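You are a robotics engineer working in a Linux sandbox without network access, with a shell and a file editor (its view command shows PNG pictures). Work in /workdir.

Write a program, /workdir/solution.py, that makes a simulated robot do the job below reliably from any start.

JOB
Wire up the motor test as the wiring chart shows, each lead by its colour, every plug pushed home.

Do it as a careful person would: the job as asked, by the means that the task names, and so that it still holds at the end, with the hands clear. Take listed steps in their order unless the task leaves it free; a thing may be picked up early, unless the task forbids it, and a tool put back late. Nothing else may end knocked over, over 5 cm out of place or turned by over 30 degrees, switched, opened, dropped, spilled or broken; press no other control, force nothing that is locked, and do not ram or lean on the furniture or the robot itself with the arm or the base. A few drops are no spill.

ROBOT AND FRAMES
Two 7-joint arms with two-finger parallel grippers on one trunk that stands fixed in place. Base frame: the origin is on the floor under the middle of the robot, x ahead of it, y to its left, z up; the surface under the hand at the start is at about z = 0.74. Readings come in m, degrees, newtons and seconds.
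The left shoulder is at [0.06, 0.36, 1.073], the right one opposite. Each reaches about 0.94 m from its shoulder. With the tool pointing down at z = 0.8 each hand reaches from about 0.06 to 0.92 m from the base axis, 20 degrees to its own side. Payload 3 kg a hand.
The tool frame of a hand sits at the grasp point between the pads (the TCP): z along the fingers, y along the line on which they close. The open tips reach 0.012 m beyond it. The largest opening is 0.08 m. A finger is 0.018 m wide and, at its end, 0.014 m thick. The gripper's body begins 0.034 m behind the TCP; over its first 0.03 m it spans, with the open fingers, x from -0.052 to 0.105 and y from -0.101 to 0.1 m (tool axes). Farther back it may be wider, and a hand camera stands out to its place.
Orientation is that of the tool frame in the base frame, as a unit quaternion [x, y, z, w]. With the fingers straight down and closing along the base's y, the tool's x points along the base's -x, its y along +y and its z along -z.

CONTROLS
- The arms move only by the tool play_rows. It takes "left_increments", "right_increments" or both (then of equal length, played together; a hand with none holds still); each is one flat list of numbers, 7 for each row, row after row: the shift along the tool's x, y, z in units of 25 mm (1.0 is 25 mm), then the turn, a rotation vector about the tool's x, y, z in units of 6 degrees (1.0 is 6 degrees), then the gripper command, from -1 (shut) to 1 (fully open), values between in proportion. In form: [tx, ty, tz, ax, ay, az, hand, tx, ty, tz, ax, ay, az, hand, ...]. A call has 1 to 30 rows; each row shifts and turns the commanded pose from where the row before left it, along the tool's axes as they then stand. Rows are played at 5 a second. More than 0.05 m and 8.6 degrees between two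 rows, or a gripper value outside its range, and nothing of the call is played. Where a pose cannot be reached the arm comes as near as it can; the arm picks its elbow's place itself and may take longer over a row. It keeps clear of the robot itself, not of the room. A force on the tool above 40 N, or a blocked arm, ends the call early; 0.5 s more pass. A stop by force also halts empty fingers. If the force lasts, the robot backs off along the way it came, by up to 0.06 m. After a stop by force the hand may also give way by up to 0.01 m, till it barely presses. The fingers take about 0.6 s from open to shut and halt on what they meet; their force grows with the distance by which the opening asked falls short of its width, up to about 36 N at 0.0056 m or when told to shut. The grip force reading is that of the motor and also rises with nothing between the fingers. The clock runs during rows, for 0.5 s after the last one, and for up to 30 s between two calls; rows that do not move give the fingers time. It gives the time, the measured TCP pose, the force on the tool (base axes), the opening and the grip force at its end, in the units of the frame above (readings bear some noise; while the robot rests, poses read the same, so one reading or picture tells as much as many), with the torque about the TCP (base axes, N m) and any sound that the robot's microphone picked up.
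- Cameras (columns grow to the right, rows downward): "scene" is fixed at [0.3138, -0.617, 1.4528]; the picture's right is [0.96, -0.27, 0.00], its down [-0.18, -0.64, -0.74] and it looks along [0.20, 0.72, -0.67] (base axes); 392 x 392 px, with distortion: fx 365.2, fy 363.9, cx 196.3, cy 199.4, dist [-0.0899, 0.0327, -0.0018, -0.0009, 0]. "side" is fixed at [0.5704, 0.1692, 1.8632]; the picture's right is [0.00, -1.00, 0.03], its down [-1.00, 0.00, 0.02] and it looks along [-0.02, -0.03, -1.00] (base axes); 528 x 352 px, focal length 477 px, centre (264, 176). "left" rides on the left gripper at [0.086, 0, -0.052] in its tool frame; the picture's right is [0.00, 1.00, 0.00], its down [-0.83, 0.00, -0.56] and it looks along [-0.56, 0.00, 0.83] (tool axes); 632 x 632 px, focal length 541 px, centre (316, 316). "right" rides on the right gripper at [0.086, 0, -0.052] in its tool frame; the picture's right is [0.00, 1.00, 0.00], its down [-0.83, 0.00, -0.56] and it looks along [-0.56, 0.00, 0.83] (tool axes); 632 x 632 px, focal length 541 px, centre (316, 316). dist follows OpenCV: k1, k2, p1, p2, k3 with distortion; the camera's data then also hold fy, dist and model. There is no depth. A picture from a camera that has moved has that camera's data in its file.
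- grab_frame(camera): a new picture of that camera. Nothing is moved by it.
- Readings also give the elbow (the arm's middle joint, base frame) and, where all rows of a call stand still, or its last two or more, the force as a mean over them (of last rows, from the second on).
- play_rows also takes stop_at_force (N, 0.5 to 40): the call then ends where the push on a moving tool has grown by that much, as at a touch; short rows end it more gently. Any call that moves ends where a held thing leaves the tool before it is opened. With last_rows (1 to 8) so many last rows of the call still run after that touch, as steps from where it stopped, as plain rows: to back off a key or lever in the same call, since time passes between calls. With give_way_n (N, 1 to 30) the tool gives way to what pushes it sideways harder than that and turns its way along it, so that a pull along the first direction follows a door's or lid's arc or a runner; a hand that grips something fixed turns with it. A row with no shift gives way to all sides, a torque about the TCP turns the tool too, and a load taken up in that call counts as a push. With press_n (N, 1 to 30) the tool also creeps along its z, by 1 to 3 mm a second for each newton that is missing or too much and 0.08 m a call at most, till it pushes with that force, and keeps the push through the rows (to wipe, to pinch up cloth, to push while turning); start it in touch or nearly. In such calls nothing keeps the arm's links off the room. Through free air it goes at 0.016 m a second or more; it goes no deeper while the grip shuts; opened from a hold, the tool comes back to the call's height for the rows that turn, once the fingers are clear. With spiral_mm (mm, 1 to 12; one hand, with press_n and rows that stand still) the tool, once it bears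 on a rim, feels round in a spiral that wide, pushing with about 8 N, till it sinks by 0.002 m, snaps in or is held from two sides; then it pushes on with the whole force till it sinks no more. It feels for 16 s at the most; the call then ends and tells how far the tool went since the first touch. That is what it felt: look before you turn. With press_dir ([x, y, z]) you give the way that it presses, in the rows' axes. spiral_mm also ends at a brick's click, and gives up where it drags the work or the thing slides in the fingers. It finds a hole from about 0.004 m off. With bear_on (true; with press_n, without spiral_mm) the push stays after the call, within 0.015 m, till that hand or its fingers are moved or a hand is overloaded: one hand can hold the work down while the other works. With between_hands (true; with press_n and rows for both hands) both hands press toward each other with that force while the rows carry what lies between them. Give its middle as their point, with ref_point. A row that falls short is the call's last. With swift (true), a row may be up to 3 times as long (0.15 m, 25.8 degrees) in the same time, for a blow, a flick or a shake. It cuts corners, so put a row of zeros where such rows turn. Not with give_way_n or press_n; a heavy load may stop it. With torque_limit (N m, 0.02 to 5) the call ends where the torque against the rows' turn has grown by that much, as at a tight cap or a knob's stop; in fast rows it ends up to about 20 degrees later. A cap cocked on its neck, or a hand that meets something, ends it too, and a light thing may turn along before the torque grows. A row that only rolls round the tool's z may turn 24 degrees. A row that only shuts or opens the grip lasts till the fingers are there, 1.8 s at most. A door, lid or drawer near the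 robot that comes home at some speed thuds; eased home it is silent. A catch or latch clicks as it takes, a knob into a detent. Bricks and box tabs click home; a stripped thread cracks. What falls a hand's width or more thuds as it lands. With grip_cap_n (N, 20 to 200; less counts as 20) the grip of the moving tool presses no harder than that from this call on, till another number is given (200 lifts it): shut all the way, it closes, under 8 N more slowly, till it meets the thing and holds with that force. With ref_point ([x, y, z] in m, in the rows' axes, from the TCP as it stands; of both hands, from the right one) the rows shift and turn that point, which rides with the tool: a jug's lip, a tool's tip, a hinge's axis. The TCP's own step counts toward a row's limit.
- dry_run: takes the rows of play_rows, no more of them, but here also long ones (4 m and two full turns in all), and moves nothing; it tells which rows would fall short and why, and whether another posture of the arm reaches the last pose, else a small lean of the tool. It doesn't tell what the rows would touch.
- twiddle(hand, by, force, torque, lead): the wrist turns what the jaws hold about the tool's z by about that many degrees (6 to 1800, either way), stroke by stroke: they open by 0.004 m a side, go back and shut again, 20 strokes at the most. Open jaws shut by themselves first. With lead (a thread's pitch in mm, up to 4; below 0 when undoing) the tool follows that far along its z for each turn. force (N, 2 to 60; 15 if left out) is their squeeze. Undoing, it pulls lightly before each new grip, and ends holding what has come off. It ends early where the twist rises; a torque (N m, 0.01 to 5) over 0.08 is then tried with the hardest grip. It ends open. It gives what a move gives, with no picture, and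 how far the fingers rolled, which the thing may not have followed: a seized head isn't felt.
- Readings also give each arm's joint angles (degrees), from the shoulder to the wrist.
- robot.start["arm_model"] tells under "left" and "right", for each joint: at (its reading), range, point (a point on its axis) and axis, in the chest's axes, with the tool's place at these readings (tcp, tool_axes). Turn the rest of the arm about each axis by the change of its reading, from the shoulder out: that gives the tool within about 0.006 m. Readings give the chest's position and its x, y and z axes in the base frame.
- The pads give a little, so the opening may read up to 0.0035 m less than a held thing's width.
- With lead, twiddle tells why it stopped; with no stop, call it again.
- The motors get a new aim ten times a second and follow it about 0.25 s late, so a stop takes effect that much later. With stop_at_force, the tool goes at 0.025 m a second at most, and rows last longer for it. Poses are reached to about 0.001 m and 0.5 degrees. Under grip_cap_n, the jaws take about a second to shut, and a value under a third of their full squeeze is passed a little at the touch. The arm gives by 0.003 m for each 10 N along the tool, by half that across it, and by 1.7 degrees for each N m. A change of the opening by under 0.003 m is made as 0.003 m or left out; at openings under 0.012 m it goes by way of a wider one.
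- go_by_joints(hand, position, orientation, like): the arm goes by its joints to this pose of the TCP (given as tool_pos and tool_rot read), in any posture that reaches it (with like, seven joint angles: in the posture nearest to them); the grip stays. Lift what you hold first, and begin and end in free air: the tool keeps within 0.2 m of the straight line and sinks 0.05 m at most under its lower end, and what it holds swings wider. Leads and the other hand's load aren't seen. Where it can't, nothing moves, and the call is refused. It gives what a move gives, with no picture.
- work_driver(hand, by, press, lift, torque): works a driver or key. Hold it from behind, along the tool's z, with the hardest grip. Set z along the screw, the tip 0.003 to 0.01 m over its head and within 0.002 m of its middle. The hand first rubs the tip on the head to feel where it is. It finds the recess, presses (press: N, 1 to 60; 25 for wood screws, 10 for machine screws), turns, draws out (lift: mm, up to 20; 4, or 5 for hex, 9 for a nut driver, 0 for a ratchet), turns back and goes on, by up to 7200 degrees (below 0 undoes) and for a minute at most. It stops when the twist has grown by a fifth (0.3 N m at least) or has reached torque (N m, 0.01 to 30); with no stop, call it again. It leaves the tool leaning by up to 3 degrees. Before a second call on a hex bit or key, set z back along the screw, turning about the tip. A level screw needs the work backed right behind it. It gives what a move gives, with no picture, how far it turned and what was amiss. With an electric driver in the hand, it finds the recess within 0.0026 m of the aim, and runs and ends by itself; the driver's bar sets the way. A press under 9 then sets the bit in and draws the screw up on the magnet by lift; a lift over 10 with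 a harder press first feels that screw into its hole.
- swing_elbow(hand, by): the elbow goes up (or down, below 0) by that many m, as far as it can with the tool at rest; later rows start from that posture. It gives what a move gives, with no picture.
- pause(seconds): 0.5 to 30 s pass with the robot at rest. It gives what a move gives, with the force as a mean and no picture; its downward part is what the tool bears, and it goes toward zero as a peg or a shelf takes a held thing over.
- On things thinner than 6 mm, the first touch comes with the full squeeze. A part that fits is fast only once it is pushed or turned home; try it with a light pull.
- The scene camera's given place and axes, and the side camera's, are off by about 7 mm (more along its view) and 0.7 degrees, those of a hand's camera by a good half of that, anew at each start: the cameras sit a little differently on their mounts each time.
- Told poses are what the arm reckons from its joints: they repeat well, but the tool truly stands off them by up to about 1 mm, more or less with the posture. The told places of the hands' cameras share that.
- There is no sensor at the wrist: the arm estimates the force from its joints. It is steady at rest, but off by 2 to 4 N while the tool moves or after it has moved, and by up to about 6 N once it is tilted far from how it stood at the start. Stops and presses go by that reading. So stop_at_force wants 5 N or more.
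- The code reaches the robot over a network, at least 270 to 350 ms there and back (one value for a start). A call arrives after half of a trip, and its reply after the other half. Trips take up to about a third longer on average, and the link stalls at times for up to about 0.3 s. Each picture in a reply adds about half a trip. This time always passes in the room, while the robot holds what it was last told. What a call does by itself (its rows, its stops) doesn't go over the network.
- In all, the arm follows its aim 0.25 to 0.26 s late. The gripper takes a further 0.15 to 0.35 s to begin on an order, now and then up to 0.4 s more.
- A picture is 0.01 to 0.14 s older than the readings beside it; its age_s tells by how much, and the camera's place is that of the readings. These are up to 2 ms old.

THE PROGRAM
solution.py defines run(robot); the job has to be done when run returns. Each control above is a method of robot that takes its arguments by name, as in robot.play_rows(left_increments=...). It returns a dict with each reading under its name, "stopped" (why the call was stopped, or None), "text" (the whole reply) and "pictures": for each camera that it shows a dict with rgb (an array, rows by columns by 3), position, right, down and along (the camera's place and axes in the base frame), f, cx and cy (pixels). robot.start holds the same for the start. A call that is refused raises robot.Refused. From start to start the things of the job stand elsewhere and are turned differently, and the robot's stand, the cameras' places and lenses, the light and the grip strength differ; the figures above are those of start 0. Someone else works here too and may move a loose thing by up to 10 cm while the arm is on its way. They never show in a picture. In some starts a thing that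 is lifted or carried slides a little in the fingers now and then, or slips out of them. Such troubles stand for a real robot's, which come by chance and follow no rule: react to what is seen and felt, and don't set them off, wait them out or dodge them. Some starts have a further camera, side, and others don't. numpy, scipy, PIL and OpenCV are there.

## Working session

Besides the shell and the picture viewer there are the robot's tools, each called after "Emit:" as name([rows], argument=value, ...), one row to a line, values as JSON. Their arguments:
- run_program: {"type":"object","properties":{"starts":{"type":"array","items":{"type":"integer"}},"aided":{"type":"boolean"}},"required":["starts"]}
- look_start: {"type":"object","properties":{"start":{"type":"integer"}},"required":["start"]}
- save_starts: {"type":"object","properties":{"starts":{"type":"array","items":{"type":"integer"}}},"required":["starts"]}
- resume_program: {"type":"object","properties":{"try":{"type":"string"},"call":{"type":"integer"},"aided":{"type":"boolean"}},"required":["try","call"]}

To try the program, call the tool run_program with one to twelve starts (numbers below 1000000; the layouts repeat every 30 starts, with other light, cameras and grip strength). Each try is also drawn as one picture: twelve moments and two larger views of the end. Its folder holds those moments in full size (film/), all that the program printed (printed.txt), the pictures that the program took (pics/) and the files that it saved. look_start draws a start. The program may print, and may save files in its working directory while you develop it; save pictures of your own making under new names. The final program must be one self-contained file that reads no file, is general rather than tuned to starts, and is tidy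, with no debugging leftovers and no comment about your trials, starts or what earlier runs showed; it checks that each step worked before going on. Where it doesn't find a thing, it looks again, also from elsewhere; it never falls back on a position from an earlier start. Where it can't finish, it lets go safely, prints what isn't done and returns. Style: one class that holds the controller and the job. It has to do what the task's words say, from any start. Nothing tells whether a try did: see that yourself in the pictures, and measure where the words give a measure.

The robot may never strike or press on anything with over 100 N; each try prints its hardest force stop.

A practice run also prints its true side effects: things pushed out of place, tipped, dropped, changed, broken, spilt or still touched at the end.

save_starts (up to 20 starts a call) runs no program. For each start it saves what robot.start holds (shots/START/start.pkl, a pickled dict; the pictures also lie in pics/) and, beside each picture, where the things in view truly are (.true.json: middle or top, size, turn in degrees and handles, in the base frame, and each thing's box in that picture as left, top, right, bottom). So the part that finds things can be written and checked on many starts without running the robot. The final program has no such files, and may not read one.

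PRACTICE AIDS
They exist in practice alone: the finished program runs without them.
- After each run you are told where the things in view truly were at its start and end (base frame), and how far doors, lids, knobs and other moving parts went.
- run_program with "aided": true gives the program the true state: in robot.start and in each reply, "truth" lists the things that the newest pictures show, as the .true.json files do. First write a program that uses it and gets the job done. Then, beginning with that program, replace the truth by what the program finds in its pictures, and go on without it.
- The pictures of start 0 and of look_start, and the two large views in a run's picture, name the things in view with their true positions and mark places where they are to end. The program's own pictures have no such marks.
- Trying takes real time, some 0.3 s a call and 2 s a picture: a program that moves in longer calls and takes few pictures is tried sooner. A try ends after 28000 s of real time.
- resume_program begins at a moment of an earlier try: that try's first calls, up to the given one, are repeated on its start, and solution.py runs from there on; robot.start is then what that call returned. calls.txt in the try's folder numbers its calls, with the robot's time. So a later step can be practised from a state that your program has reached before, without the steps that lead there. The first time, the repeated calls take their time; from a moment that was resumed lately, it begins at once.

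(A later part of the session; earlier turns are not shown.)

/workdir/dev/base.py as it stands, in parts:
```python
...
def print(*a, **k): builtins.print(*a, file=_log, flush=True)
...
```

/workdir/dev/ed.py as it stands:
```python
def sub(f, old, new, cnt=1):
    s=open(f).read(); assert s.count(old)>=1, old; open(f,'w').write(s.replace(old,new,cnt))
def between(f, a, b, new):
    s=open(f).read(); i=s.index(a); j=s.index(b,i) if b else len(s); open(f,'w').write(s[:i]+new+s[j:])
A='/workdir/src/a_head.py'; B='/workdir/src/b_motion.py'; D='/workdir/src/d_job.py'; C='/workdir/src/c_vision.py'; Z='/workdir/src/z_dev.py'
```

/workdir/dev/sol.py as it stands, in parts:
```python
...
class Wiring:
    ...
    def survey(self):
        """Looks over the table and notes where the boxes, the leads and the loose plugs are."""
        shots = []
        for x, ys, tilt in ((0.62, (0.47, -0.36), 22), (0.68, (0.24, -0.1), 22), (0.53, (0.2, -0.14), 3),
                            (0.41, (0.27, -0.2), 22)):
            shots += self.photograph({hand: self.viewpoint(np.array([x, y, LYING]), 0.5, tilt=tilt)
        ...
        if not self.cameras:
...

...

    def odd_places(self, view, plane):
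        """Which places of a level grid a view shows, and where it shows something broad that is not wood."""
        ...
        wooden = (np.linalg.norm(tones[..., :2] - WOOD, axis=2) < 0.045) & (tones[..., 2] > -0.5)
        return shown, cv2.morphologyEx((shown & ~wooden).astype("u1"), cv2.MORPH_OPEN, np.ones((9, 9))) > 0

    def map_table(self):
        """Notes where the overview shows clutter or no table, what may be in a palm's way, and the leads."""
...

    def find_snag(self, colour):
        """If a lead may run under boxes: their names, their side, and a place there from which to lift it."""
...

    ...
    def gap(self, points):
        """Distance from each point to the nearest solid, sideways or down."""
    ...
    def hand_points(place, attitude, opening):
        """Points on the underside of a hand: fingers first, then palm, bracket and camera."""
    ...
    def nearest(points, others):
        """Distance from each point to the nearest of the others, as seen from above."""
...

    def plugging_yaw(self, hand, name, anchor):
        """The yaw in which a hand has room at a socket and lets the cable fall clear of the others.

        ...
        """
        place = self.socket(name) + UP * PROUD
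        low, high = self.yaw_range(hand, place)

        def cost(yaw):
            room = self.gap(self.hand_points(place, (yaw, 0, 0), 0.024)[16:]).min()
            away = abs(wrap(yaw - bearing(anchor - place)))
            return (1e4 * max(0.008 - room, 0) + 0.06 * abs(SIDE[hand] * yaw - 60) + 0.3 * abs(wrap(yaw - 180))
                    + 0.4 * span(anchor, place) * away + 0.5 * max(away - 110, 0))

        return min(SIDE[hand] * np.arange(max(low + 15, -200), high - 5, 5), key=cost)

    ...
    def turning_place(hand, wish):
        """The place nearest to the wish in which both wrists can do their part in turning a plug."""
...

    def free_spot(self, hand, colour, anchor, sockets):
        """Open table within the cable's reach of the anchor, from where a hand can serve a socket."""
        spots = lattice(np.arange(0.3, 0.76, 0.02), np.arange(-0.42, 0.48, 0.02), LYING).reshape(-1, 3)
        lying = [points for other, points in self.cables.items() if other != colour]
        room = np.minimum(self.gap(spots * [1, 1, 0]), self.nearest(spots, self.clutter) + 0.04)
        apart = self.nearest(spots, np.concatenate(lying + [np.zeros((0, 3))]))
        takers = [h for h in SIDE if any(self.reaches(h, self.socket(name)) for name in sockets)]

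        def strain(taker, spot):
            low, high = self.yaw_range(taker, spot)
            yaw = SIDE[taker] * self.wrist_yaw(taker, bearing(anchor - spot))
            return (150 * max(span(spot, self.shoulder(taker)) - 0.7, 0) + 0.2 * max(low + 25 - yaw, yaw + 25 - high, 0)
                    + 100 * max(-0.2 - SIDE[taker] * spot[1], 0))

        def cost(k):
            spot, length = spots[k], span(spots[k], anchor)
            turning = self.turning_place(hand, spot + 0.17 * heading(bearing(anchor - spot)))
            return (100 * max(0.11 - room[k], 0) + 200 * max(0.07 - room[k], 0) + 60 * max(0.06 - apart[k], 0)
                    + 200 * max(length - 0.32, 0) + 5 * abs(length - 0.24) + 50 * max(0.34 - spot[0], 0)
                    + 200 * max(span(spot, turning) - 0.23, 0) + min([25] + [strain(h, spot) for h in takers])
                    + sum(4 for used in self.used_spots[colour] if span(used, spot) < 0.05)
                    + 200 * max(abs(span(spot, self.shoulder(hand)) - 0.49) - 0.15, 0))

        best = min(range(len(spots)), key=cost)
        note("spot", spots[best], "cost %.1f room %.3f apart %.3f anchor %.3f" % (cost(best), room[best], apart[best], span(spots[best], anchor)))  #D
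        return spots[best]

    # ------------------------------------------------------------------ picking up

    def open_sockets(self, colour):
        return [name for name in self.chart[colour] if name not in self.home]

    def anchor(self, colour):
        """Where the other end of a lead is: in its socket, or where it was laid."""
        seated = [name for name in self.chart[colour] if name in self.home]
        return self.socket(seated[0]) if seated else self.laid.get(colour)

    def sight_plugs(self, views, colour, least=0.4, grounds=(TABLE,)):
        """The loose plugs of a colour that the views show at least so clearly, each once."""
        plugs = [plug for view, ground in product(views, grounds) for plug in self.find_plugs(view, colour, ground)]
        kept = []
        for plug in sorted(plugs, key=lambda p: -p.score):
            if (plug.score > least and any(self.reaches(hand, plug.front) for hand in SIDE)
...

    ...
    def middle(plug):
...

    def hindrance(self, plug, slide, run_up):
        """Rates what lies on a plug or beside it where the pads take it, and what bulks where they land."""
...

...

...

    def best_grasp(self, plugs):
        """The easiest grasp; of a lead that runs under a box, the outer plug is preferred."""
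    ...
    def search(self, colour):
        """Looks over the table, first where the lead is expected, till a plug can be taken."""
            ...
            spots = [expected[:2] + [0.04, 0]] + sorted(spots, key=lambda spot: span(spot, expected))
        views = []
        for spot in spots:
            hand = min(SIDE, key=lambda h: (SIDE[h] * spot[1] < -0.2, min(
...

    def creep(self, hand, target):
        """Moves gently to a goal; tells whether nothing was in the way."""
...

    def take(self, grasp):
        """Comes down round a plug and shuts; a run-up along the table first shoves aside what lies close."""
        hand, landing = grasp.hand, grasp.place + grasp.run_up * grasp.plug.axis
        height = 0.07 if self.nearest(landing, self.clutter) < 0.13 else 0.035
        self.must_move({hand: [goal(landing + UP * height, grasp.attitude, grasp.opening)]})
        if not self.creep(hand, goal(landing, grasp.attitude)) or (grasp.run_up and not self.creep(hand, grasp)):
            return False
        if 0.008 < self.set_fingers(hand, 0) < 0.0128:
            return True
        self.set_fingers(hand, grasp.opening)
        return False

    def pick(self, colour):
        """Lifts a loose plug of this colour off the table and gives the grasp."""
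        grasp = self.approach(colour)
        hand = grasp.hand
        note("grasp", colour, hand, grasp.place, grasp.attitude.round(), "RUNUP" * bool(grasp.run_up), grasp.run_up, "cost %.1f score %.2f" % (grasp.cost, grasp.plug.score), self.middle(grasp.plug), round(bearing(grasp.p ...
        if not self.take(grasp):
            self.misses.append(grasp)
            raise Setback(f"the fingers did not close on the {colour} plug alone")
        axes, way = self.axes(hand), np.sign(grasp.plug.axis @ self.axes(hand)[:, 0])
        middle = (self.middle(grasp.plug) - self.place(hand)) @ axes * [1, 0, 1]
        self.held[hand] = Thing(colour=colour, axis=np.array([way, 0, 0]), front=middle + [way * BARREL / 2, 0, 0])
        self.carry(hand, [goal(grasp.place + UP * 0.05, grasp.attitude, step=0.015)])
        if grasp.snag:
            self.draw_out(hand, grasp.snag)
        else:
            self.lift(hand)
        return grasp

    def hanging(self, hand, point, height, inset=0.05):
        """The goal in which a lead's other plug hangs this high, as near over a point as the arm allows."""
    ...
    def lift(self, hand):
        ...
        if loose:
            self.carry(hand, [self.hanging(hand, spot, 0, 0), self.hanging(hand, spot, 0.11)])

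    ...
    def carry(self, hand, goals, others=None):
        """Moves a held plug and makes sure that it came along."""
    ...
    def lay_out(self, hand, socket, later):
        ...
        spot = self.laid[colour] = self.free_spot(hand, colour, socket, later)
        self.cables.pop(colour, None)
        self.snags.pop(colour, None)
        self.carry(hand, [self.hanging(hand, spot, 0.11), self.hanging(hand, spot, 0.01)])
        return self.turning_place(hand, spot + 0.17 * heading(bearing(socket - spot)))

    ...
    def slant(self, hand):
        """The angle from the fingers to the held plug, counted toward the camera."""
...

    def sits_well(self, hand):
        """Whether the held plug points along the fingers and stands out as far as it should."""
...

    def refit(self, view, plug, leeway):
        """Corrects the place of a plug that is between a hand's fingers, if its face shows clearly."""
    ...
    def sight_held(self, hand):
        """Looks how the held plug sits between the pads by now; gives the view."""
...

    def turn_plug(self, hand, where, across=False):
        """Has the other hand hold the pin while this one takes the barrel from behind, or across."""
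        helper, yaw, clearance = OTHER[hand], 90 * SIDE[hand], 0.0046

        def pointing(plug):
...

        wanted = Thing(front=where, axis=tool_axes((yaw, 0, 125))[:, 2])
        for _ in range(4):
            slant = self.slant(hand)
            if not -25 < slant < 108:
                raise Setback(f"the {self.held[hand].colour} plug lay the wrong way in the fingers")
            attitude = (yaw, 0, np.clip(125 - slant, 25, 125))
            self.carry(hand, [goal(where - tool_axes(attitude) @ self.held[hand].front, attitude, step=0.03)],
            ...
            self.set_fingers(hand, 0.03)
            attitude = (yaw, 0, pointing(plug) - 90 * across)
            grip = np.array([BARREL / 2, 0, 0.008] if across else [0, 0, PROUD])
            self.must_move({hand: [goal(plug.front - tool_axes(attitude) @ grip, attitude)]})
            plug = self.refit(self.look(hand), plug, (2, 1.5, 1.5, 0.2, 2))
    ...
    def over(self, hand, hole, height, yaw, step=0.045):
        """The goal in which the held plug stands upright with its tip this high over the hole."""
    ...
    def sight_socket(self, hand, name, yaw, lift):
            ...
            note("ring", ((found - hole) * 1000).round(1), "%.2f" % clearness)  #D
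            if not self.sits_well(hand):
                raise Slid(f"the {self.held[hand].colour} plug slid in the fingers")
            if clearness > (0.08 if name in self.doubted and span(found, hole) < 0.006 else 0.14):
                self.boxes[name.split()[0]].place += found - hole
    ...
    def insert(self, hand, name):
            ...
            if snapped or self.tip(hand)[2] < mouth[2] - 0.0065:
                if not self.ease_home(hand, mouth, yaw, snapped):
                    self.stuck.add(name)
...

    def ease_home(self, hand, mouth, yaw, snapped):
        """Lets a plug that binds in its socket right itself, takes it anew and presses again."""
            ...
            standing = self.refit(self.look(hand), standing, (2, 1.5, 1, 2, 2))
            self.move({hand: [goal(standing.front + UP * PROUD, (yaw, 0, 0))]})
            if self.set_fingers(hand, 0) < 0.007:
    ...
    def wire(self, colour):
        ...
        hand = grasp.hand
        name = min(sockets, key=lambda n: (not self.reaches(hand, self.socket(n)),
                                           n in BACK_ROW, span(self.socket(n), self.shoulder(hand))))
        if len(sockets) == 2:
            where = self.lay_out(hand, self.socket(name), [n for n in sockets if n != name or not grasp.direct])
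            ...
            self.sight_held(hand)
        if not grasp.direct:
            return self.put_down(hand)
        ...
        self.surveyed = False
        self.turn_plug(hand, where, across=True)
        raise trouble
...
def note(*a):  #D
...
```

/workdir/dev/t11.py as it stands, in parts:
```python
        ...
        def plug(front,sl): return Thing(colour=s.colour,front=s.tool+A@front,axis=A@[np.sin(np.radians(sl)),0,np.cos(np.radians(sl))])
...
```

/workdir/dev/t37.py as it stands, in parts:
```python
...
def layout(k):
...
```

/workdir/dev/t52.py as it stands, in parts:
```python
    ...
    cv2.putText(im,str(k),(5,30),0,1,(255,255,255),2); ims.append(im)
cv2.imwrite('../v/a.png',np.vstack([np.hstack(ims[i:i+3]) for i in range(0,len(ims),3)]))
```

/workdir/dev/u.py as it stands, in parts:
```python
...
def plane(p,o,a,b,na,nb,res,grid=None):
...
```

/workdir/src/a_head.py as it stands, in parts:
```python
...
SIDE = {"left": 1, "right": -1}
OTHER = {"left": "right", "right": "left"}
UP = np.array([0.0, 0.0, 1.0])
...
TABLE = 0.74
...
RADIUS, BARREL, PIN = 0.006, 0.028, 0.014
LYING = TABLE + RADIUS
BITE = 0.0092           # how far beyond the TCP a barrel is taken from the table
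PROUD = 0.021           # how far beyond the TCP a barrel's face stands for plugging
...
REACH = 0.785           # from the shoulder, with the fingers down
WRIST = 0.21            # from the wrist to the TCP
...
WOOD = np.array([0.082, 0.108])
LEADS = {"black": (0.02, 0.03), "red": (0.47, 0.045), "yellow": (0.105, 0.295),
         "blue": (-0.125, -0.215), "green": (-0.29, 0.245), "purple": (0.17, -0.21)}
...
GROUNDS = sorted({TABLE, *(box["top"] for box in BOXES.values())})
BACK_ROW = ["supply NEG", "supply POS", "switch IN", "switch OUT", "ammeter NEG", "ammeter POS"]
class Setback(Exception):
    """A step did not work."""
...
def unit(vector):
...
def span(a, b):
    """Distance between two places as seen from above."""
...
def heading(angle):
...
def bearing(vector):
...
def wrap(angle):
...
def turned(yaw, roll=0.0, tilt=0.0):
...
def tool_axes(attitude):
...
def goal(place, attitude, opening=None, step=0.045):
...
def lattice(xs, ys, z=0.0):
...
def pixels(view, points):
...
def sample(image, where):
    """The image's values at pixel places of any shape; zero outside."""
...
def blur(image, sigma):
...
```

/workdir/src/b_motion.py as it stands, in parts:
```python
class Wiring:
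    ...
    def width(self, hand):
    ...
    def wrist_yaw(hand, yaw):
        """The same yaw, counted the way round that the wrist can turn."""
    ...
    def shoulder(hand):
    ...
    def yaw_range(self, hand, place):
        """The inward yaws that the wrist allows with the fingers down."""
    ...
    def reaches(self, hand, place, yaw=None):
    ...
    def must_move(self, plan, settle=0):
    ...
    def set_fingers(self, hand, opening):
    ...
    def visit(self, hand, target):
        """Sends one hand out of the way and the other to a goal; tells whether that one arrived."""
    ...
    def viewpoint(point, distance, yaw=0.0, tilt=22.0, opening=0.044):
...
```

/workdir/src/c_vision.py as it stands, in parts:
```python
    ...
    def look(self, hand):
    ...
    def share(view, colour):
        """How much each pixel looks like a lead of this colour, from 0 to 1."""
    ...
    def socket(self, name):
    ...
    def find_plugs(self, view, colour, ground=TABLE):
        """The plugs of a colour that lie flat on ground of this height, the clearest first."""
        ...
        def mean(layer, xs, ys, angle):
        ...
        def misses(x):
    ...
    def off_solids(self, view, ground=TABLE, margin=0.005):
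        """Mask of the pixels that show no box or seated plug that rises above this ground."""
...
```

View /workdir/v/a.png

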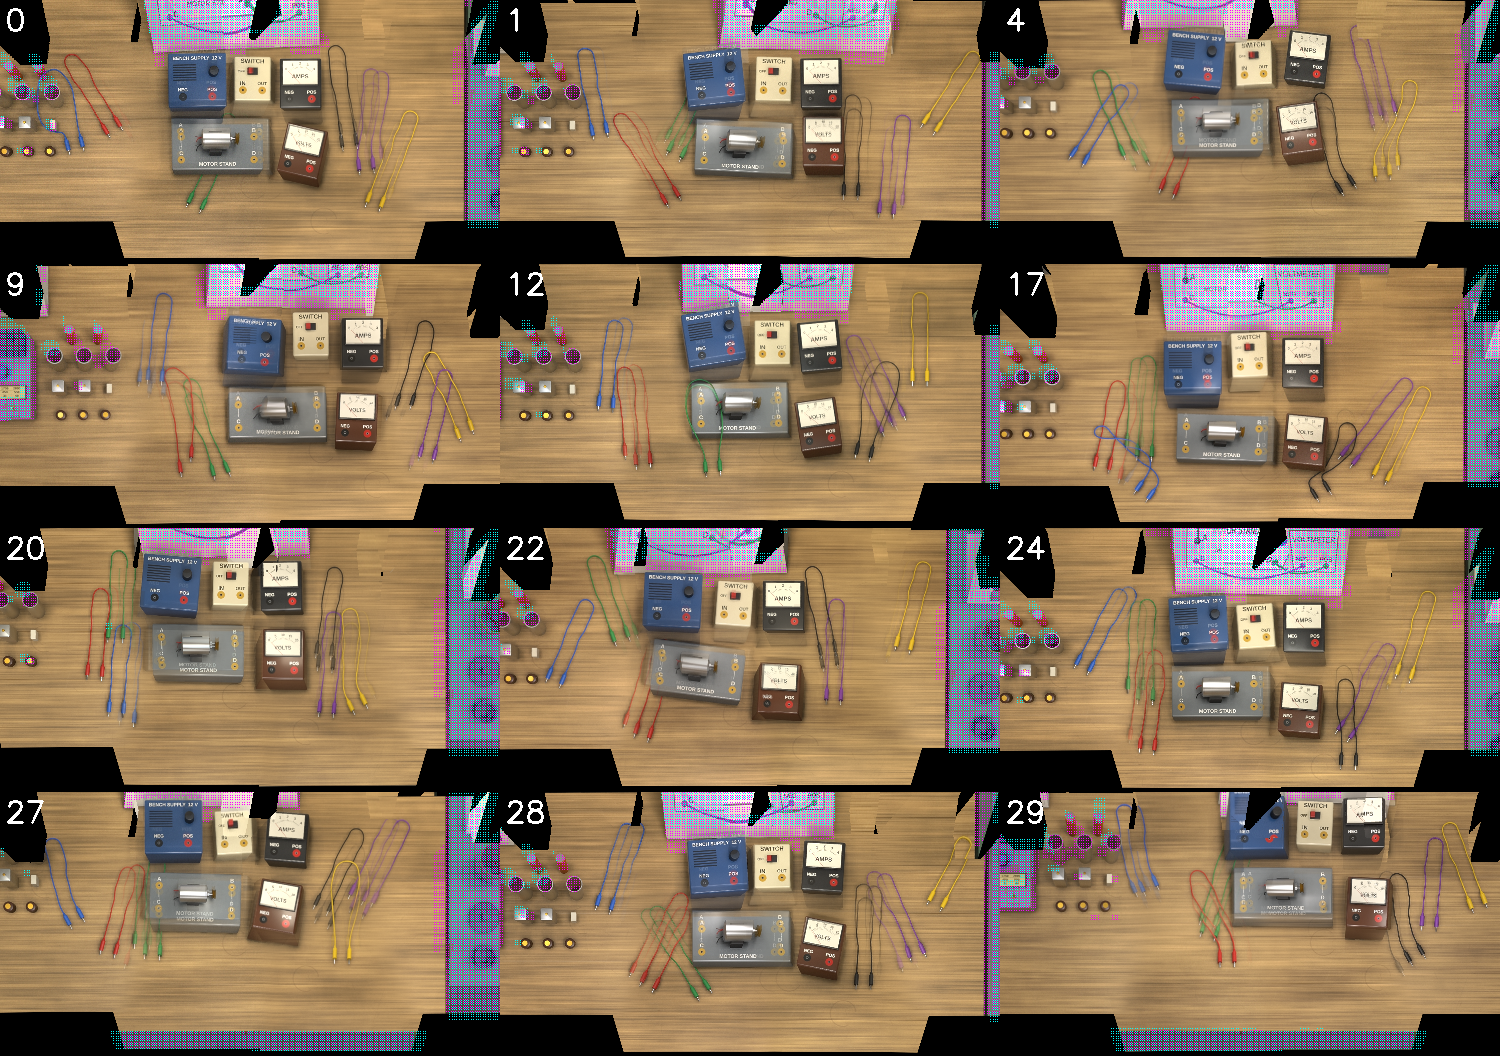

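```bash
cd /workdir/dev; cat > e61.py <<'E'
from ed import *
sub(D,'''        return shown, cv2.morphologyEx((shown & ~wooden).astype("u1"), cv2.MORPH_OPEN, np.ones((9, 9))) > 0
''','''        cores = cv2.blur((shown & ~wooden).astype("f4"), (11, 11)) > 0.78
        return shown, cv2.dilate(cores.astype("u1"), np.ones((9, 9))) > 0
''')
# ---- leaning
sub(D,'''    def plugging_yaw(self, hand, name, anchor):''','''    def stretch(self, hand, name):
        return span(self.socket(name), self.shoulder(hand))

    def serves(self, hand, name):
        """Whether a hand reaches a socket upright, or is as near to it as the other one and can lean."""
        return self.stretch(hand, name) < max(REACH, self.stretch(OTHER[hand], name) + 0.015)

    def slants(self, hand, name):
        """The best and the greatest slant of a plug for this socket; below zero, the hand leans and reaches farther."""
        most = np.clip(np.degrees((REACH + 0.005 - self.stretch(hand, name)) / WRIST), -14, 18)
        return min(most - 8, 0), most

    def plugging_yaw(self, hand, name, anchor):''')
sub(D,'''        place = self.socket(name) + UP * PROUD
        low, high = self.yaw_range(hand, place)

        def cost(yaw):
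            room = self.gap(self.hand_points(place, (yaw, 0, 0), 0.024)[16:]).min()
            away = abs(wrap(yaw - bearing(anchor - place)))
            return (1e4 * max(0.008 - room, 0) + 0.06 * abs(SIDE[hand] * yaw - 60) + 0.3 * abs(wrap(yaw - 180))
                    + 0.4 * span(anchor, place) * away + 0.5 * max(away - 110, 0))
''','''        low, high = self.yaw_range(hand, self.socket(name))

        def cost(yaw):
            home = self.over(hand, self.socket(name), -PIN, yaw)
            room = self.gap(self.hand_points(home.place, home.attitude, 0.024)[16:]).min()
            wrist = home.place - WRIST * tool_axes(home.attitude)[:, 2]
            away = abs(wrap(yaw - bearing(anchor - home.place)))
            return (1e4 * (max(0.008 - room, 0) + max(span(wrist, self.shoulder(hand)) - REACH - 0.005, 0))
                    + 0.06 * abs(SIDE[hand] * yaw - 60) + 0.3 * abs(wrap(yaw - 180))
                    + 0.4 * span(anchor, home.place) * away + 0.5 * max(away - 110, 0))
''')
between(D,'    def free_spot(','    # ------------------------------------------------------------------ picking up','''    def free_spot(self, hand, colour, anchor, sockets):
        """Open table within the cable's reach of the anchor, from where a hand can serve a socket.

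        A plug that lands there may be dragged some way toward the anchor, and needs room there too.
        """
        spots = lattice(np.arange(0.3, 0.8, 0.02), np.arange(-0.42, 0.48, 0.02), LYING).reshape(-1, 3)
        lying = [points for other, points in self.cables.items() if other != colour]
        room = np.minimum(self.gap(spots * [1, 1, 0]), self.nearest(spots, self.clutter) + 0.005)
        apart = self.nearest(spots, np.concatenate(lying + [np.zeros((0, 3))]))
        ways = unit((anchor - spots) * [1, 1, 0])
        dragged = spots + 0.07 * ways
        palms = dragged[:, None] + np.cross(ways, UP)[:, None] * np.linspace(-0.1, 0.1, 11)[:, None] + UP * 0.046
        cramped = np.maximum(0.05 - self.gap(dragged * [1, 1, 0]), 0) + 0.02 * (self.gap(palms).min(1) < 0)
        takers = [h for h in SIDE if any(self.serves(h, name) for name in sockets)]

        def strain(taker, spot):
            low, high = self.yaw_range(taker, spot)
            yaw = SIDE[taker] * self.wrist_yaw(taker, bearing(anchor - spot))
            return (150 * max(span(spot, self.shoulder(taker)) - 0.7, 0) + 0.2 * max(low + 25 - yaw, yaw + 25 - high, 0)
                    + 100 * max(-0.2 - SIDE[taker] * spot[1], 0))

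        def cost(k):
            spot, length = spots[k], span(spots[k], anchor)
            turning = self.turning_place(hand, spot + 0.17 * ways[k])
            return (100 * max(0.11 - room[k], 0) + 200 * max(0.07 - room[k], 0) + 60 * max(0.06 - apart[k], 0)
                    + 100 * cramped[k] + 200 * max(length - 0.32, 0) + 5 * abs(length - 0.24)
                    + 50 * max(0.32 - spot[0], 0) + 200 * max(span(spot, turning) - 0.23, 0)
                    + min(25, *(strain(taker, spot) for taker in takers))
                    + sum(4 for used in self.used_spots[colour] if span(used, spot) < 0.05)
                    + 200 * max(abs(span(spot, self.shoulder(hand)) - 0.49) - 0.15, 0))

        best = min(range(len(spots)), key=cost)
        note("spot", spots[best], "cost %.1f room %.3f apart %.3f anchor %.3f cramped %.3f" % (cost(best), room[best], apart[best], span(spots[best], anchor), cramped[best]))  #D
        return spots[best]

''')
sub(D,'''        plugs = [plug for view, ground in product(views, grounds) for plug in self.find_plugs(view, colour, ground)]
        kept = []
''','''        plugs, kept = [], []
        for view, ground in product(views, grounds):
            if (colour, ground) not in view.plugs:
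                view.plugs[colour, ground] = self.find_plugs(view, colour, ground)
            plugs += view.plugs[colour, ground]
''')
between(D,'    def hindrance(','    def best_grasp(','''    def hindrances(self, plug):
        """Gives a function that rates what lies on or beside a plug where the pads take it, and where they land."""
        view, frame = plug.view, turned(bearing(plug.axis))
        others = np.max([self.share(view, colour) for colour in LEADS if colour != plug.colour], 0)
        anything = np.maximum(others, self.share(view, plug.colour))
        bulk = cv2.blur(anything, (round(0.009 * view.focal / np.linalg.norm(view.place - plug.front)),) * 2)

        def seen(image, xs, ys, shift, skew=0, lift=0.0):
            spots = lattice(np.arange(*xs, 0.002), np.arange(*ys, 0.002), lift) @ turned(skew).T + [shift, 0, 0]
            return np.array([sample(image, pixels(view, self.middle(plug) + side @ frame.T))
                             for side in (spots, 2 * np.array([shift, 0, lift]) - spots)])

        def rate(slide, run_up, skew, opening):
            across = seen(others, (-0.01, 0.011), (-0.004, 0.005), slide, lift=0.004).mean()
            beside = seen(anything, (-0.01, 0.011), (0.009, opening / 2 + 0.015), slide).mean((1, 2)).max()
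            length = 0.014 + 0.006 * (run_up > 0)
            under = seen(bulk, (-length, length), (opening / 2, opening / 2 + 0.019),
                         slide + run_up + 0.014 - length, skew).max()
            return 60 * max(across - 0.02, 0) + 3 * beside + 40 * max(under - 0.75, 0)

        return rate

    def grasps(self, plug):
        """Ways to take a plug, each with a cost.

        One that is not direct only serves to lay the plug elsewhere, and a crooked one to drag it away from a box.
        """
        sockets, snag, ways = self.open_sockets(plug.colour), self.snags.get(plug.colour), []
        stretches = {hand: min(self.stretch(hand, name) for name in sockets) for hand in SIDE}
        hindrance = self.hindrances(plug)
        tall = self.tall[np.linalg.norm((self.tall - self.middle(plug))[:, :2], axis=1) > 0.035]
        for slide, run_up, toll, skews in ((0, 0, 0, 7), (-0.004, 0, 0.8, 4), (0, 0.04, 3, 2), (0, 0.06, 4, 2),
                                           (0, -0.045, 8, 2)):
            for skew in 12 * np.arange(-skews, skews + 1):
                opening, crooked = min(0.02 + 0.0003 * abs(skew) + 4e-6 * skew ** 2, 0.07), abs(skew) > 50
                basic = (toll + hindrance(slide, run_up, skew, opening) + abs(skew) / 12 * (1 + 2 * bool(run_up))
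                         + 12 * crooked + 5 * (1 - plug.score))
                for hand, flip, roll in product(SIDE, (0, 180), (0,) if crooked else (0, -3, 3, -6, 6)):
                    attitude = np.array([self.wrist_yaw(hand, bearing(-plug.axis) + flip + skew), roll, 0])
                    place = self.middle(plug) + plug.axis * slide - tool_axes(attitude)[:, 2] * (BITE + 0.001 * crooked)
                    landing = place + run_up * plug.axis
                    if not all(self.reaches(hand, point, attitude[0]) for point in (place, landing)):
                        continue
                    points = np.array([self.hand_points(point, attitude, opening) for point in (place, landing)])
                    gaps = self.gap(points)
                    room = min(gaps[:, :16].min() - 0.001, gaps[:, 16:].min())
                    if room < -0.001:
                        continue
                    direct = not (flip or snag) and any(self.serves(hand, name) for name in sockets)
                    brush = np.maximum(1 - self.nearest(points, tall) / 0.02, 0)
                    tried = [miss for miss in self.misses if span(miss.place, place) < 0.012]
                    cost = (basic + abs(roll) / 4 + 7 * (not direct) + 2 * bool(flip) + 1500 * max(0.004 - room, 0)
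                            + 10 * bool(snag and snag.side != SIDE[hand]) + 2 * span(place, self.shoulder(hand))
                            + 100 * direct * max(stretches[hand] - max(0.73, min(stretches.values())), 0)
                            + 100 * max(-0.25 - SIDE[hand] * place[1], 0)
                            + brush.max() * (30 if run_up else 10) + 0.05 * brush.sum()
                            + sum(1 + 5 * (miss.run_up == run_up) * (1 + (np.abs(miss.attitude - attitude).max() < 10))
                                  for miss in tried))
                    ways.append(Thing(hand=hand, plug=plug, place=place, attitude=attitude, opening=opening,
                                      run_up=run_up, snag=snag, direct=direct, crooked=crooked, cost=cost))
        return ways

''')
between(D,'        views = []\n        for spot in spots:','    def creep(','''        views, sockets = [], self.open_sockets(colour)
        for spot in spots:
            hand = min(SIDE, key=lambda h: (SIDE[h] * spot[1] < -0.2, min(self.stretch(h, name) for name in sockets)))
            self.visit(hand, self.viewpoint(np.array([*spot, LYING]), 0.4, tilt=15))
            views.append(self.look(hand))
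            plugs = self.sight_plugs(views, colour)
            grasp = self.best_grasp(plugs)
            if grasp and (grasp.cost < 11 or len(plugs) == len(sockets)):
                return grasp
        grasp = grasp or self.best_grasp(self.sight_plugs(views, colour, 0.25, GROUNDS))
        if grasp is None:
            raise Setback(f"no {colour} plug could be found and taken")
        return grasp

    def approach(self, colour):
        """Brings a hand over a loose plug of this colour and gives the grasp, as seen from there."""
        seen = self.sight_plugs(self.overview, colour) if colour in self.cables else []
        grasp, lost = self.best_grasp(seen) or self.search(colour), None
        for _ in range(5):
            hand, aim = grasp.hand, grasp
            hover = goal(aim.place + UP * 0.1, (aim.attitude[0], 0, 0), aim.opening)
            if not self.visit(hand, hover):
                self.misses.append(aim)
                raise Setback(f"the hand did not get over the {colour} plug")
            view = self.look(hand)
            grasp = self.best_grasp(self.sight_plugs([view], colour) or [
                plug for plug in self.find_plugs(view, colour, aim.plug.ground)
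                if span(self.middle(plug), self.middle(aim.plug)) < 0.012])
            if grasp is None and lost and span(lost.place, aim.place) < 0.012:
                return aim
            if grasp is None:
                self.misses.append(aim)
                grasp, lost = self.search(colour), aim
            elif (grasp.hand == hand and span(grasp.place, hover.place) < 0.05
                  and abs(grasp.attitude[0] - hover.attitude[0]) < 50):
                return grasp
        raise Setback(f"the {colour} plug did not stay in sight")

''')
between(D,'    def take(self','    def pick(','''    def take(self, grasp):
        """Comes down round a plug and shuts; a run-up along the table first shoves aside what lies close."""
        hand, landing = grasp.hand, grasp.place + grasp.run_up * grasp.plug.axis
        height = 0.07 if self.nearest(landing, self.tall) < 0.14 else 0.035
        self.must_move({hand: [goal(landing + UP * height, grasp.attitude, grasp.opening)]})
        if not self.creep(hand, goal(landing, grasp.attitude)) or (grasp.run_up and not self.creep(hand, grasp)):
            return False
        if grasp.crooked:
            self.drag(grasp)
        elif 0.008 < self.set_fingers(hand, 0) < 0.0128:
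            return True
        self.set_fingers(hand, min(max(grasp.opening, self.width(hand) + 0.01), 0.08))
        return False

    def drag(self, grasp):
        """Catches a plug between the fingers anyhow and draws it toward open table."""
        points = self.hand_points(grasp.place, grasp.attitude, grasp.opening)

        def merit(way):
            ends = grasp.place + 0.06 * way
            return (self.gap(ends * [1, 1, 0]) + 100 * min(self.gap(points + k * way).min() for k in (0, 0.02, 0.06))
                    * 0.01 + min(self.nearest(ends, self.clutter) - 0.13, 0))

        way = max((heading(angle) for angle in range(0, 360, 15)), key=merit)
        self.set_fingers(grasp.hand, 0.012)
        note("drag", way)  #D
        self.creep(grasp.hand, goal(grasp.place + 0.06 * way, grasp.attitude))

''')
sub(D,'''        if not self.take(grasp):
''','''        self.cables.pop(colour, None)
        if not self.take(grasp):
''')
sub(D,'''        self.cables.pop(colour, None)
        self.snags.pop(colour, None)
        self.carry(hand, [self.hanging(hand, spot, 0.11), self.hanging(hand, spot, 0.01)])
''','''        if self.snags.pop(colour, None):
            self.sight_held(hand)
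        inset = 0.05 * self.held[hand].axis[0]
        self.carry(hand, [self.hanging(hand, spot, 0.11, inset), self.hanging(hand, spot, 0.01, inset)])
''')
sub(D,"def hanging(self, hand, point, height, inset=0.05):","def hanging(self, hand, point, height, inset):")
sub(D,"[self.hanging(hand, spot, 0, 0), self.hanging(hand, spot, 0.11)]","[self.hanging(hand, spot, 0, 0), self.hanging(hand, spot, 0.11, 0.05)]")
sub(D,'''        if grasp.snag:
            self.sight_held(hand)
        if not grasp.direct:''','''        if not grasp.direct:''')
between(D,'    def sits_well(','    def refit(','''    def sits_well(self, hand, name):
        """Whether the held plug points as this socket needs it, and stands out as far as it should."""
        held, (best, most) = self.held[hand], self.slants(hand, name)
        return (best - 18 < self.slant(hand) < most and abs(held.front[2] - PROUD) < 0.007
                and abs(self.middle(held)[0]) < 0.006)

    @staticmethod
    def grip(slant):
        """Where, in the tool's axes, the face is of a barrel that is well held at this slant."""
        return (PROUD - BARREL / 2) * UP + BARREL / 2 * heading(slant)[[1, 2, 0]]

''')
sub(D,'''    def turn_plug(self, hand, where, across=False):
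        """Has the other hand hold the pin while this one takes the barrel from behind, or across."""
        helper, yaw, clearance = OTHER[hand], 90 * SIDE[hand], 0.0046
''','''    def turn_plug(self, hand, where, new_slant):
        """Has the other hand hold the pin while this one takes the barrel at a new slant."""
        helper, yaw, clearance = OTHER[hand], 90 * SIDE[hand], 0.0046
        aim = 125 + min(new_slant, 0) / 2
''')
sub(D,"tool_axes((yaw, 0, 125))[:, 2])","tool_axes((yaw, 0, aim))[:, 2])")
sub(D,"if not -25 < slant < 108:","if not -40 < slant < 108:")
sub(D,"np.clip(125 - slant, 25, 125))","np.clip(aim - slant, 25, 132))")
sub(D,'''            attitude = (yaw, 0, pointing(plug) - 90 * across)
            grip = np.array([BARREL / 2, 0, 0.008] if across else [0, 0, PROUD])
''','''            attitude, grip = (yaw, 0, pointing(plug) - new_slant), self.grip(new_slant)
''')
sub(D,"if not self.sits_well(hand):\n                raise Slid","if not self.sits_well(hand, name):\n                raise Slid")
sub(D,"if not self.sits_well(hand):\n            raise Slid","if not self.sits_well(hand, name):\n            raise Slid")
sub(D,'''            if not self.sits_well(hand):
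                self.turn_plug(hand, where)
''','''            if not self.sits_well(hand, name):
                self.turn_plug(hand, where, self.slants(hand, name)[0])
''')
sub(D,"self.turn_plug(hand, where, across=True)","self.turn_plug(hand, where, 90)")
sub(D,'''        name = min(sockets, key=lambda n: (not self.reaches(hand, self.socket(n)),
                                           n in BACK_ROW, span(self.socket(n), self.shoulder(hand))))
''','''        name = min(sockets, key=lambda n: (not self.serves(hand, n), n in BACK_ROW, self.stretch(hand, n)))
''')
sub(D,"if not self.ease_home(hand, mouth, yaw, snapped):","if not self.ease_home(hand, mouth, (yaw, 0, -self.slants(hand, name)[0]), snapped):")
sub(D,"def ease_home(self, hand, mouth, yaw, snapped):","def ease_home(self, hand, mouth, attitude, snapped):")
sub(D,"goal(standing.front + UP * PROUD, (yaw, 0, 0))","goal(standing.front - tool_axes(attitude) @ self.grip(-attitude[2]), attitude)")
sub(D,'''            ends = grasp.place + 0.06 * way
            return (self.gap(ends * [1, 1, 0]) + 100 * min(self.gap(points + k * way).min() for k in (0, 0.02, 0.06))
                    * 0.01 + min(self.nearest(ends, self.clutter) - 0.13, 0))
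''','''            end = grasp.place + 0.06 * way
            blocked = min(self.gap(points + length * way).min() for length in (0.01, 0.03, 0.06)) < 0
            return self.gap(end[None] * [1, 1, 0])[0] - blocked + min(self.nearest(end, self.clutter) - 0.13, 0)
''')
E
python3 e61.py; cd ..; python3 build.py lib; cd dev; cat > t53.py <<'E'
from t37 import *
import time
for k in map(int,sys.argv[1:]):
    w=layout(k); w.map_table(); w.snags={c:w.find_snag(c) for c in LEADS}
    out=[]
    for c in LEADS:
        t=time.time(); pl=w.sight_plugs(w.overview,c); g=w.best_grasp(pl)
        if g is None: out.append(c[:3]+' NONE'); continue
        sk=round((g.attitude[0]-bearing(g.plug.axis)+90)%180-90)
        out.append('%s %.0f%s%s%s'%(c[:3],g.cost,' sk%d'%sk if sk else '',' ru' if g.run_up else '',' SN' if g.snag else '' if g.direct else ' ind'))
    print(k,' | '.join(out),'%.1fs'%(time.time()-t),flush=True)
E
(python3 t53.py $(seq 0 14) > /tmp/o1 &  python3 t53.py $(seq 15 29) > /tmp/o2; wait); cat /tmp/o1 /tmp/o2
```

```text
1724 lines
0 bla 5 | red 1 | yel 1 | blu 10 sk48 | gre 9 SN | pur 5 sk-12 1.5s
1 bla 9 SN | red 1 | yel 1 | blu 3 sk-12 | gre 9 SN | pur 1 1.8s
2 bla 9 SN | red 2 | yel 11 | blu 2 | gre 13 | pur 1 0.9s
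3 bla 8 SN | red 2 | yel 1 | blu 6 sk48 | gre 9 SN | pur 1 0.8s
4 bla 8 SN | red 8 SN | yel 1 | blu 4 sk24 | gre 2 | pur 8 sk-24 0.8s
5 bla 5 sk24 | red 3 | yel 1 | blu 10 sk36 | gre 2 | pur 5 0.7s
6 bla 7 | red 1 | yel 1 | blu 2 | gre 1 | pur 8 SN 2.0s
7 bla 2 | red 2 | yel 1 | blu 1 | gre 9 SN | pur 13 1.0s
8 bla 11 SN | red 7 sk12 | yel 1 | blu 1 | gre 2 | pur 8 SN 2.3s
9 bla 2 | red 1 | yel 1 | blu 8 sk24 | gre 2 | pur 1 1.0s
10 bla 8 SN | red 2 | yel 2 | blu 2 sk12 | gre 7 sk48 | pur 1 0.8s
11 bla 6 sk12 | red 3 | yel 1 | blu 12 | gre 2 | pur 13 0.8s
12 bla 12 sk-12 | red 2 | yel 1 | blu 3 | gre 9 SN | pur 5 sk-24 0.8s
13 bla 17 sk-36 SN | red 8 | yel 1 | blu 6 | gre 9 SN | pur 11 0.6s
14 bla 9 SN | red 7 sk12 | yel 2 | blu 2 sk12 | gre 16 sk-48 SN | pur 2 1.0s
15 bla 3 | red 4 | yel 4 sk12 | blu 11 sk12 | gre 19 SN | pur 5 sk-12 0.8s
16 bla 1 | red 1 | yel 1 | blu 12 sk-12 | gre 8 SN | pur 1 0.8s
17 bla 11 sk-12 SN | red 2 | yel 1 | blu 11 | gre 13 | pur 7 sk12 1.3s
18 bla 4 | red 2 | yel 3 sk-24 | blu 1 | gre 9 SN | pur 7 sk-24 0.8s
19 bla 10 sk48 | red 1 | yel 1 | blu 2 | gre 7 | pur 1 1.7s
20 bla 4 | red 2 | yel 2 | blu 2 | gre 13 | pur 1 1.8s
21 bla 8 SN | red 9 SN | yel 1 | blu 1 | gre 2 | pur 8 SN 1.9s
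22 bla 10 SN | red 8 SN | yel 6 sk-48 | blu 6 sk-24 | gre 5 sk-36 | pur 1 1.9s
23 bla 9 SN | red 2 | yel 1 | blu 1 | gre 16 sk36 SN | pur 1 1.9s
24 bla 2 | red 1 | yel 1 | blu 12 sk48 | gre 4 sk24 | pur 3 sk-12 1.7s
25 bla 8 SN | red 2 | yel 10 | blu 3 sk12 | gre 2 | pur 2 0.7s
26 bla 9 | red 1 | yel 1 | blu 2 | gre 2 | pur 2 sk12 0.8s
27 bla 7 sk-36 | red 2 | yel 1 | blu 2 | gre 9 SN | pur 13 sk48 1.2s
28 bla 4 | red 9 SN | yel 1 | blu 11 sk24 | gre 8 SN | pur 1 0.8s
29 bla 8 SN | red 16 SN | yel 3 sk24 | blu 14 sk48 ind | gre 22 sk-48 SN | pur 2 0.7s
```

```bash
cd /workdir/dev; python3 - <<'E'
from ed import *
sub(D,'''                basic = (toll + hindrance(slide, run_up, skew, opening) + abs(skew) / 12 * (1 + 2 * bool(run_up))
                         + 12 * crooked + 5 * (1 - plug.score))
''','''                basic = (toll + hindrance(slide, run_up, skew, opening) + 5 * (1 - plug.score) + (
                    20 if crooked else abs(skew) / 12 * (1 + 2 * bool(run_up)) + (skew / 30) ** 2))
''')
E
cd ..; python3 build.py lib; cd dev; cat > t54.py <<'E'
from t37 import *
ims=[]
for k in map(int,sys.argv[1:]):
    w=layout(k); w.map_table(); res=0.001
    g=w.best_grasp(w.sight_plugs(w.overview,'blue')); c0=g.place
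    G=lattice(c0[0]+np.arange(0.17,-0.14,-res),c0[1]+np.arange(0.19,-0.12,-res),TABLE+0.05); v=w.overview[0]
    im=np.clip(sample(v.rgb,pixels(v,G))*400/np.median(v.rgb.sum(2)),0,255).astype('u1')[...,::-1].copy()
    px=lambda p:(int((c0[1]+0.19-p[1])/res),int((c0[0]+0.17-p[0])/res))
    for p in w.tall: cv2.circle(im,px(p),1,(255,0,255),-1)
    for p in w.hand_points(g.place,g.attitude,g.opening): cv2.circle(im,px(p),1,(0,255,0),-1)
    cv2.putText(im,'%d %.0f %s'%(k,g.cost,g.hand),(5,20),0,0.7,(255,255,255),2); ims.append(im[:310,:310])
cv2.imwrite('../v/a.png',np.vstack([np.hstack(ims[i:i+5]) for i in range(0,len(ims),5)]))
E
python3 t54.py 0 1 3 4 5 9 11 12 15 16 22 24 25 28 29
```

```text
1724 lines
```

View /workdir/v/a.png

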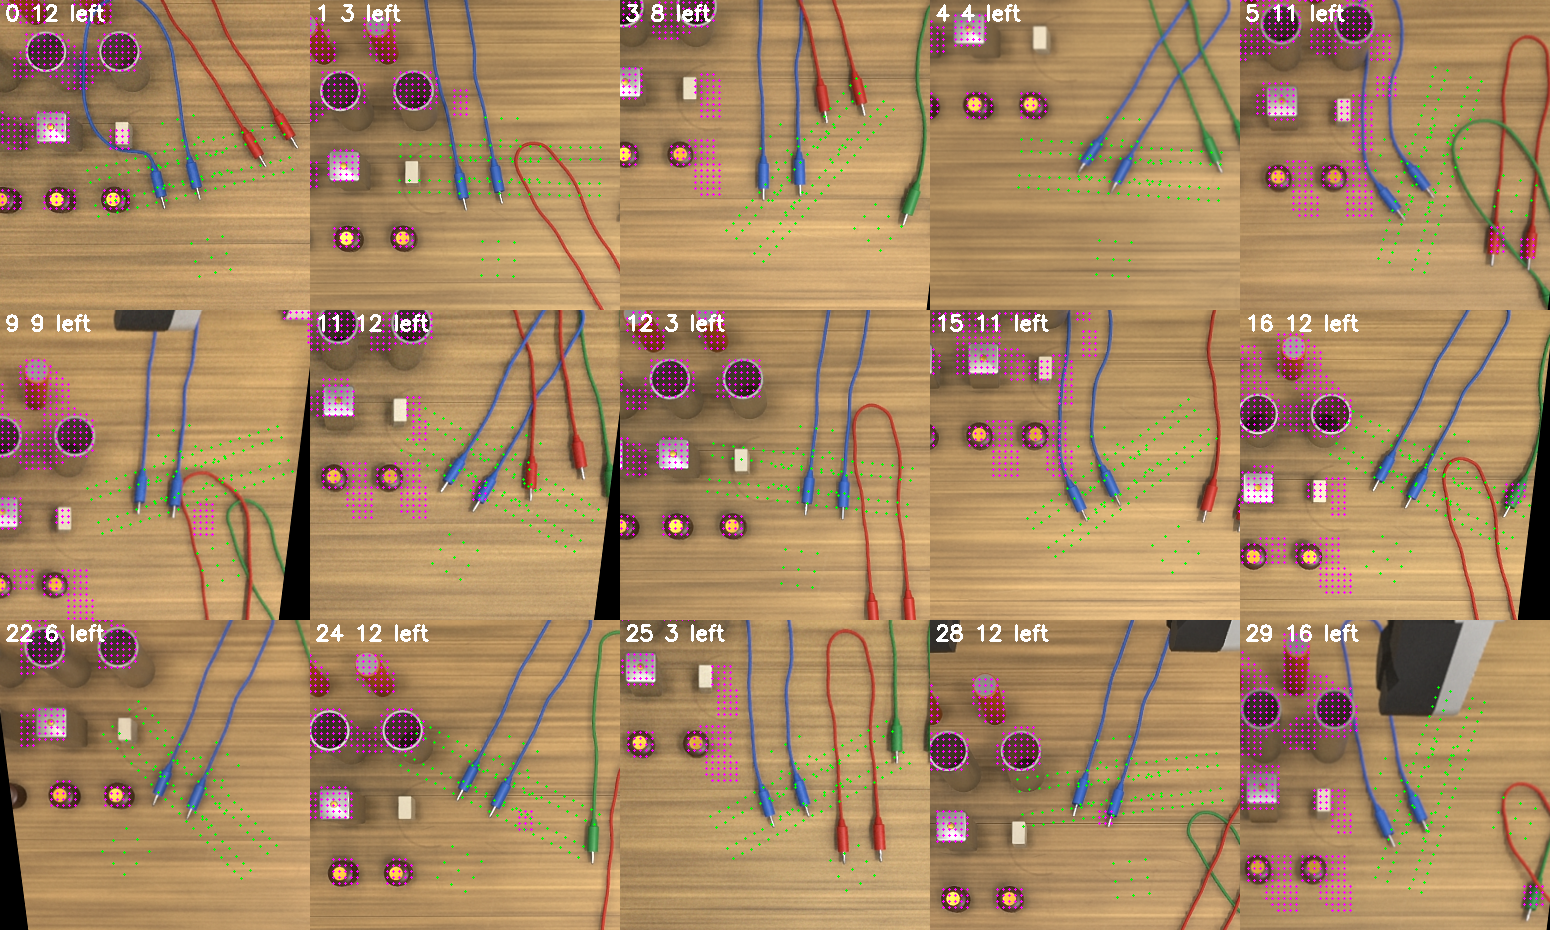

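```bash
cd /workdir/dev; python3 - <<'E'
from ed import *
between(D,'    def odd_places(','    def find_snag(','''    def occupied(self, plane):
        """The places of a level grid where all views that show them show something broad that is not wood."""
        seen, bare = np.zeros((2, *plane.shape[:2]), bool)
        for view in self.overview:
            where = pixels(view, plane)
            shown, tones = sample(view.free * self.off_solids(view), where) > 0.99, sample(view.tones, where)
            wooden = (np.linalg.norm(tones[..., :2] - WOOD, axis=2) < 0.045) & (tones[..., 2] > -0.5)
            cores = cv2.blur((shown & ~wooden).astype("f4"), (11, 11)) > 0.78
            seen |= shown
            bare |= shown & (cv2.dilate(cores.astype("u1"), np.ones((11, 11))) == 0)
        return seen & ~bare

    def map_table(self):
        """Notes where there is clutter or no table, what may be in a palm's way, and where each lead lies."""
        floor = lattice(np.arange(0.12, 0.92, 0.002), np.arange(-0.62, 0.72, 0.002), TABLE)
        low, *high = (self.occupied(floor + UP * height) for height in (0, 0.05, 0.07))
        tall = np.any(high, 0)
        self.clutter, self.tall = (floor[::3, ::3][mask[::3, ::3]] for mask in (low | tall, tall))
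        self.cables = {colour: floor[~low & np.any(
            [sample(self.share(view, colour) * view.free * self.off_solids(view), pixels(view, floor)) > 0.3
             for view in self.overview], 0)] for colour in LEADS}

''')
sub(D,"(0.41, (0.27, -0.2), 22)","(0.41, (0.4, -0.12), 22)")
sub(D,'''                    brush = np.maximum(1 - self.nearest(points, tall) / 0.02, 0)
''','''                    near = np.clip(1.2 - self.nearest(points, tall).min(0) / 0.016, 0, 1)
                    brush = sum(part.max() for part in np.array_split(near, 6))
''')
sub(D,"+ brush.max() * (30 if run_up else 10) + 0.05 * brush.sum()","+ brush * (30 if run_up else 10)")
E
cd ..; python3 build.py lib; cd dev; python3 t54.py 0 1 3 4 5 9 11 12 15 16 22 24 25 28 29
```

```text
1723 lines
```

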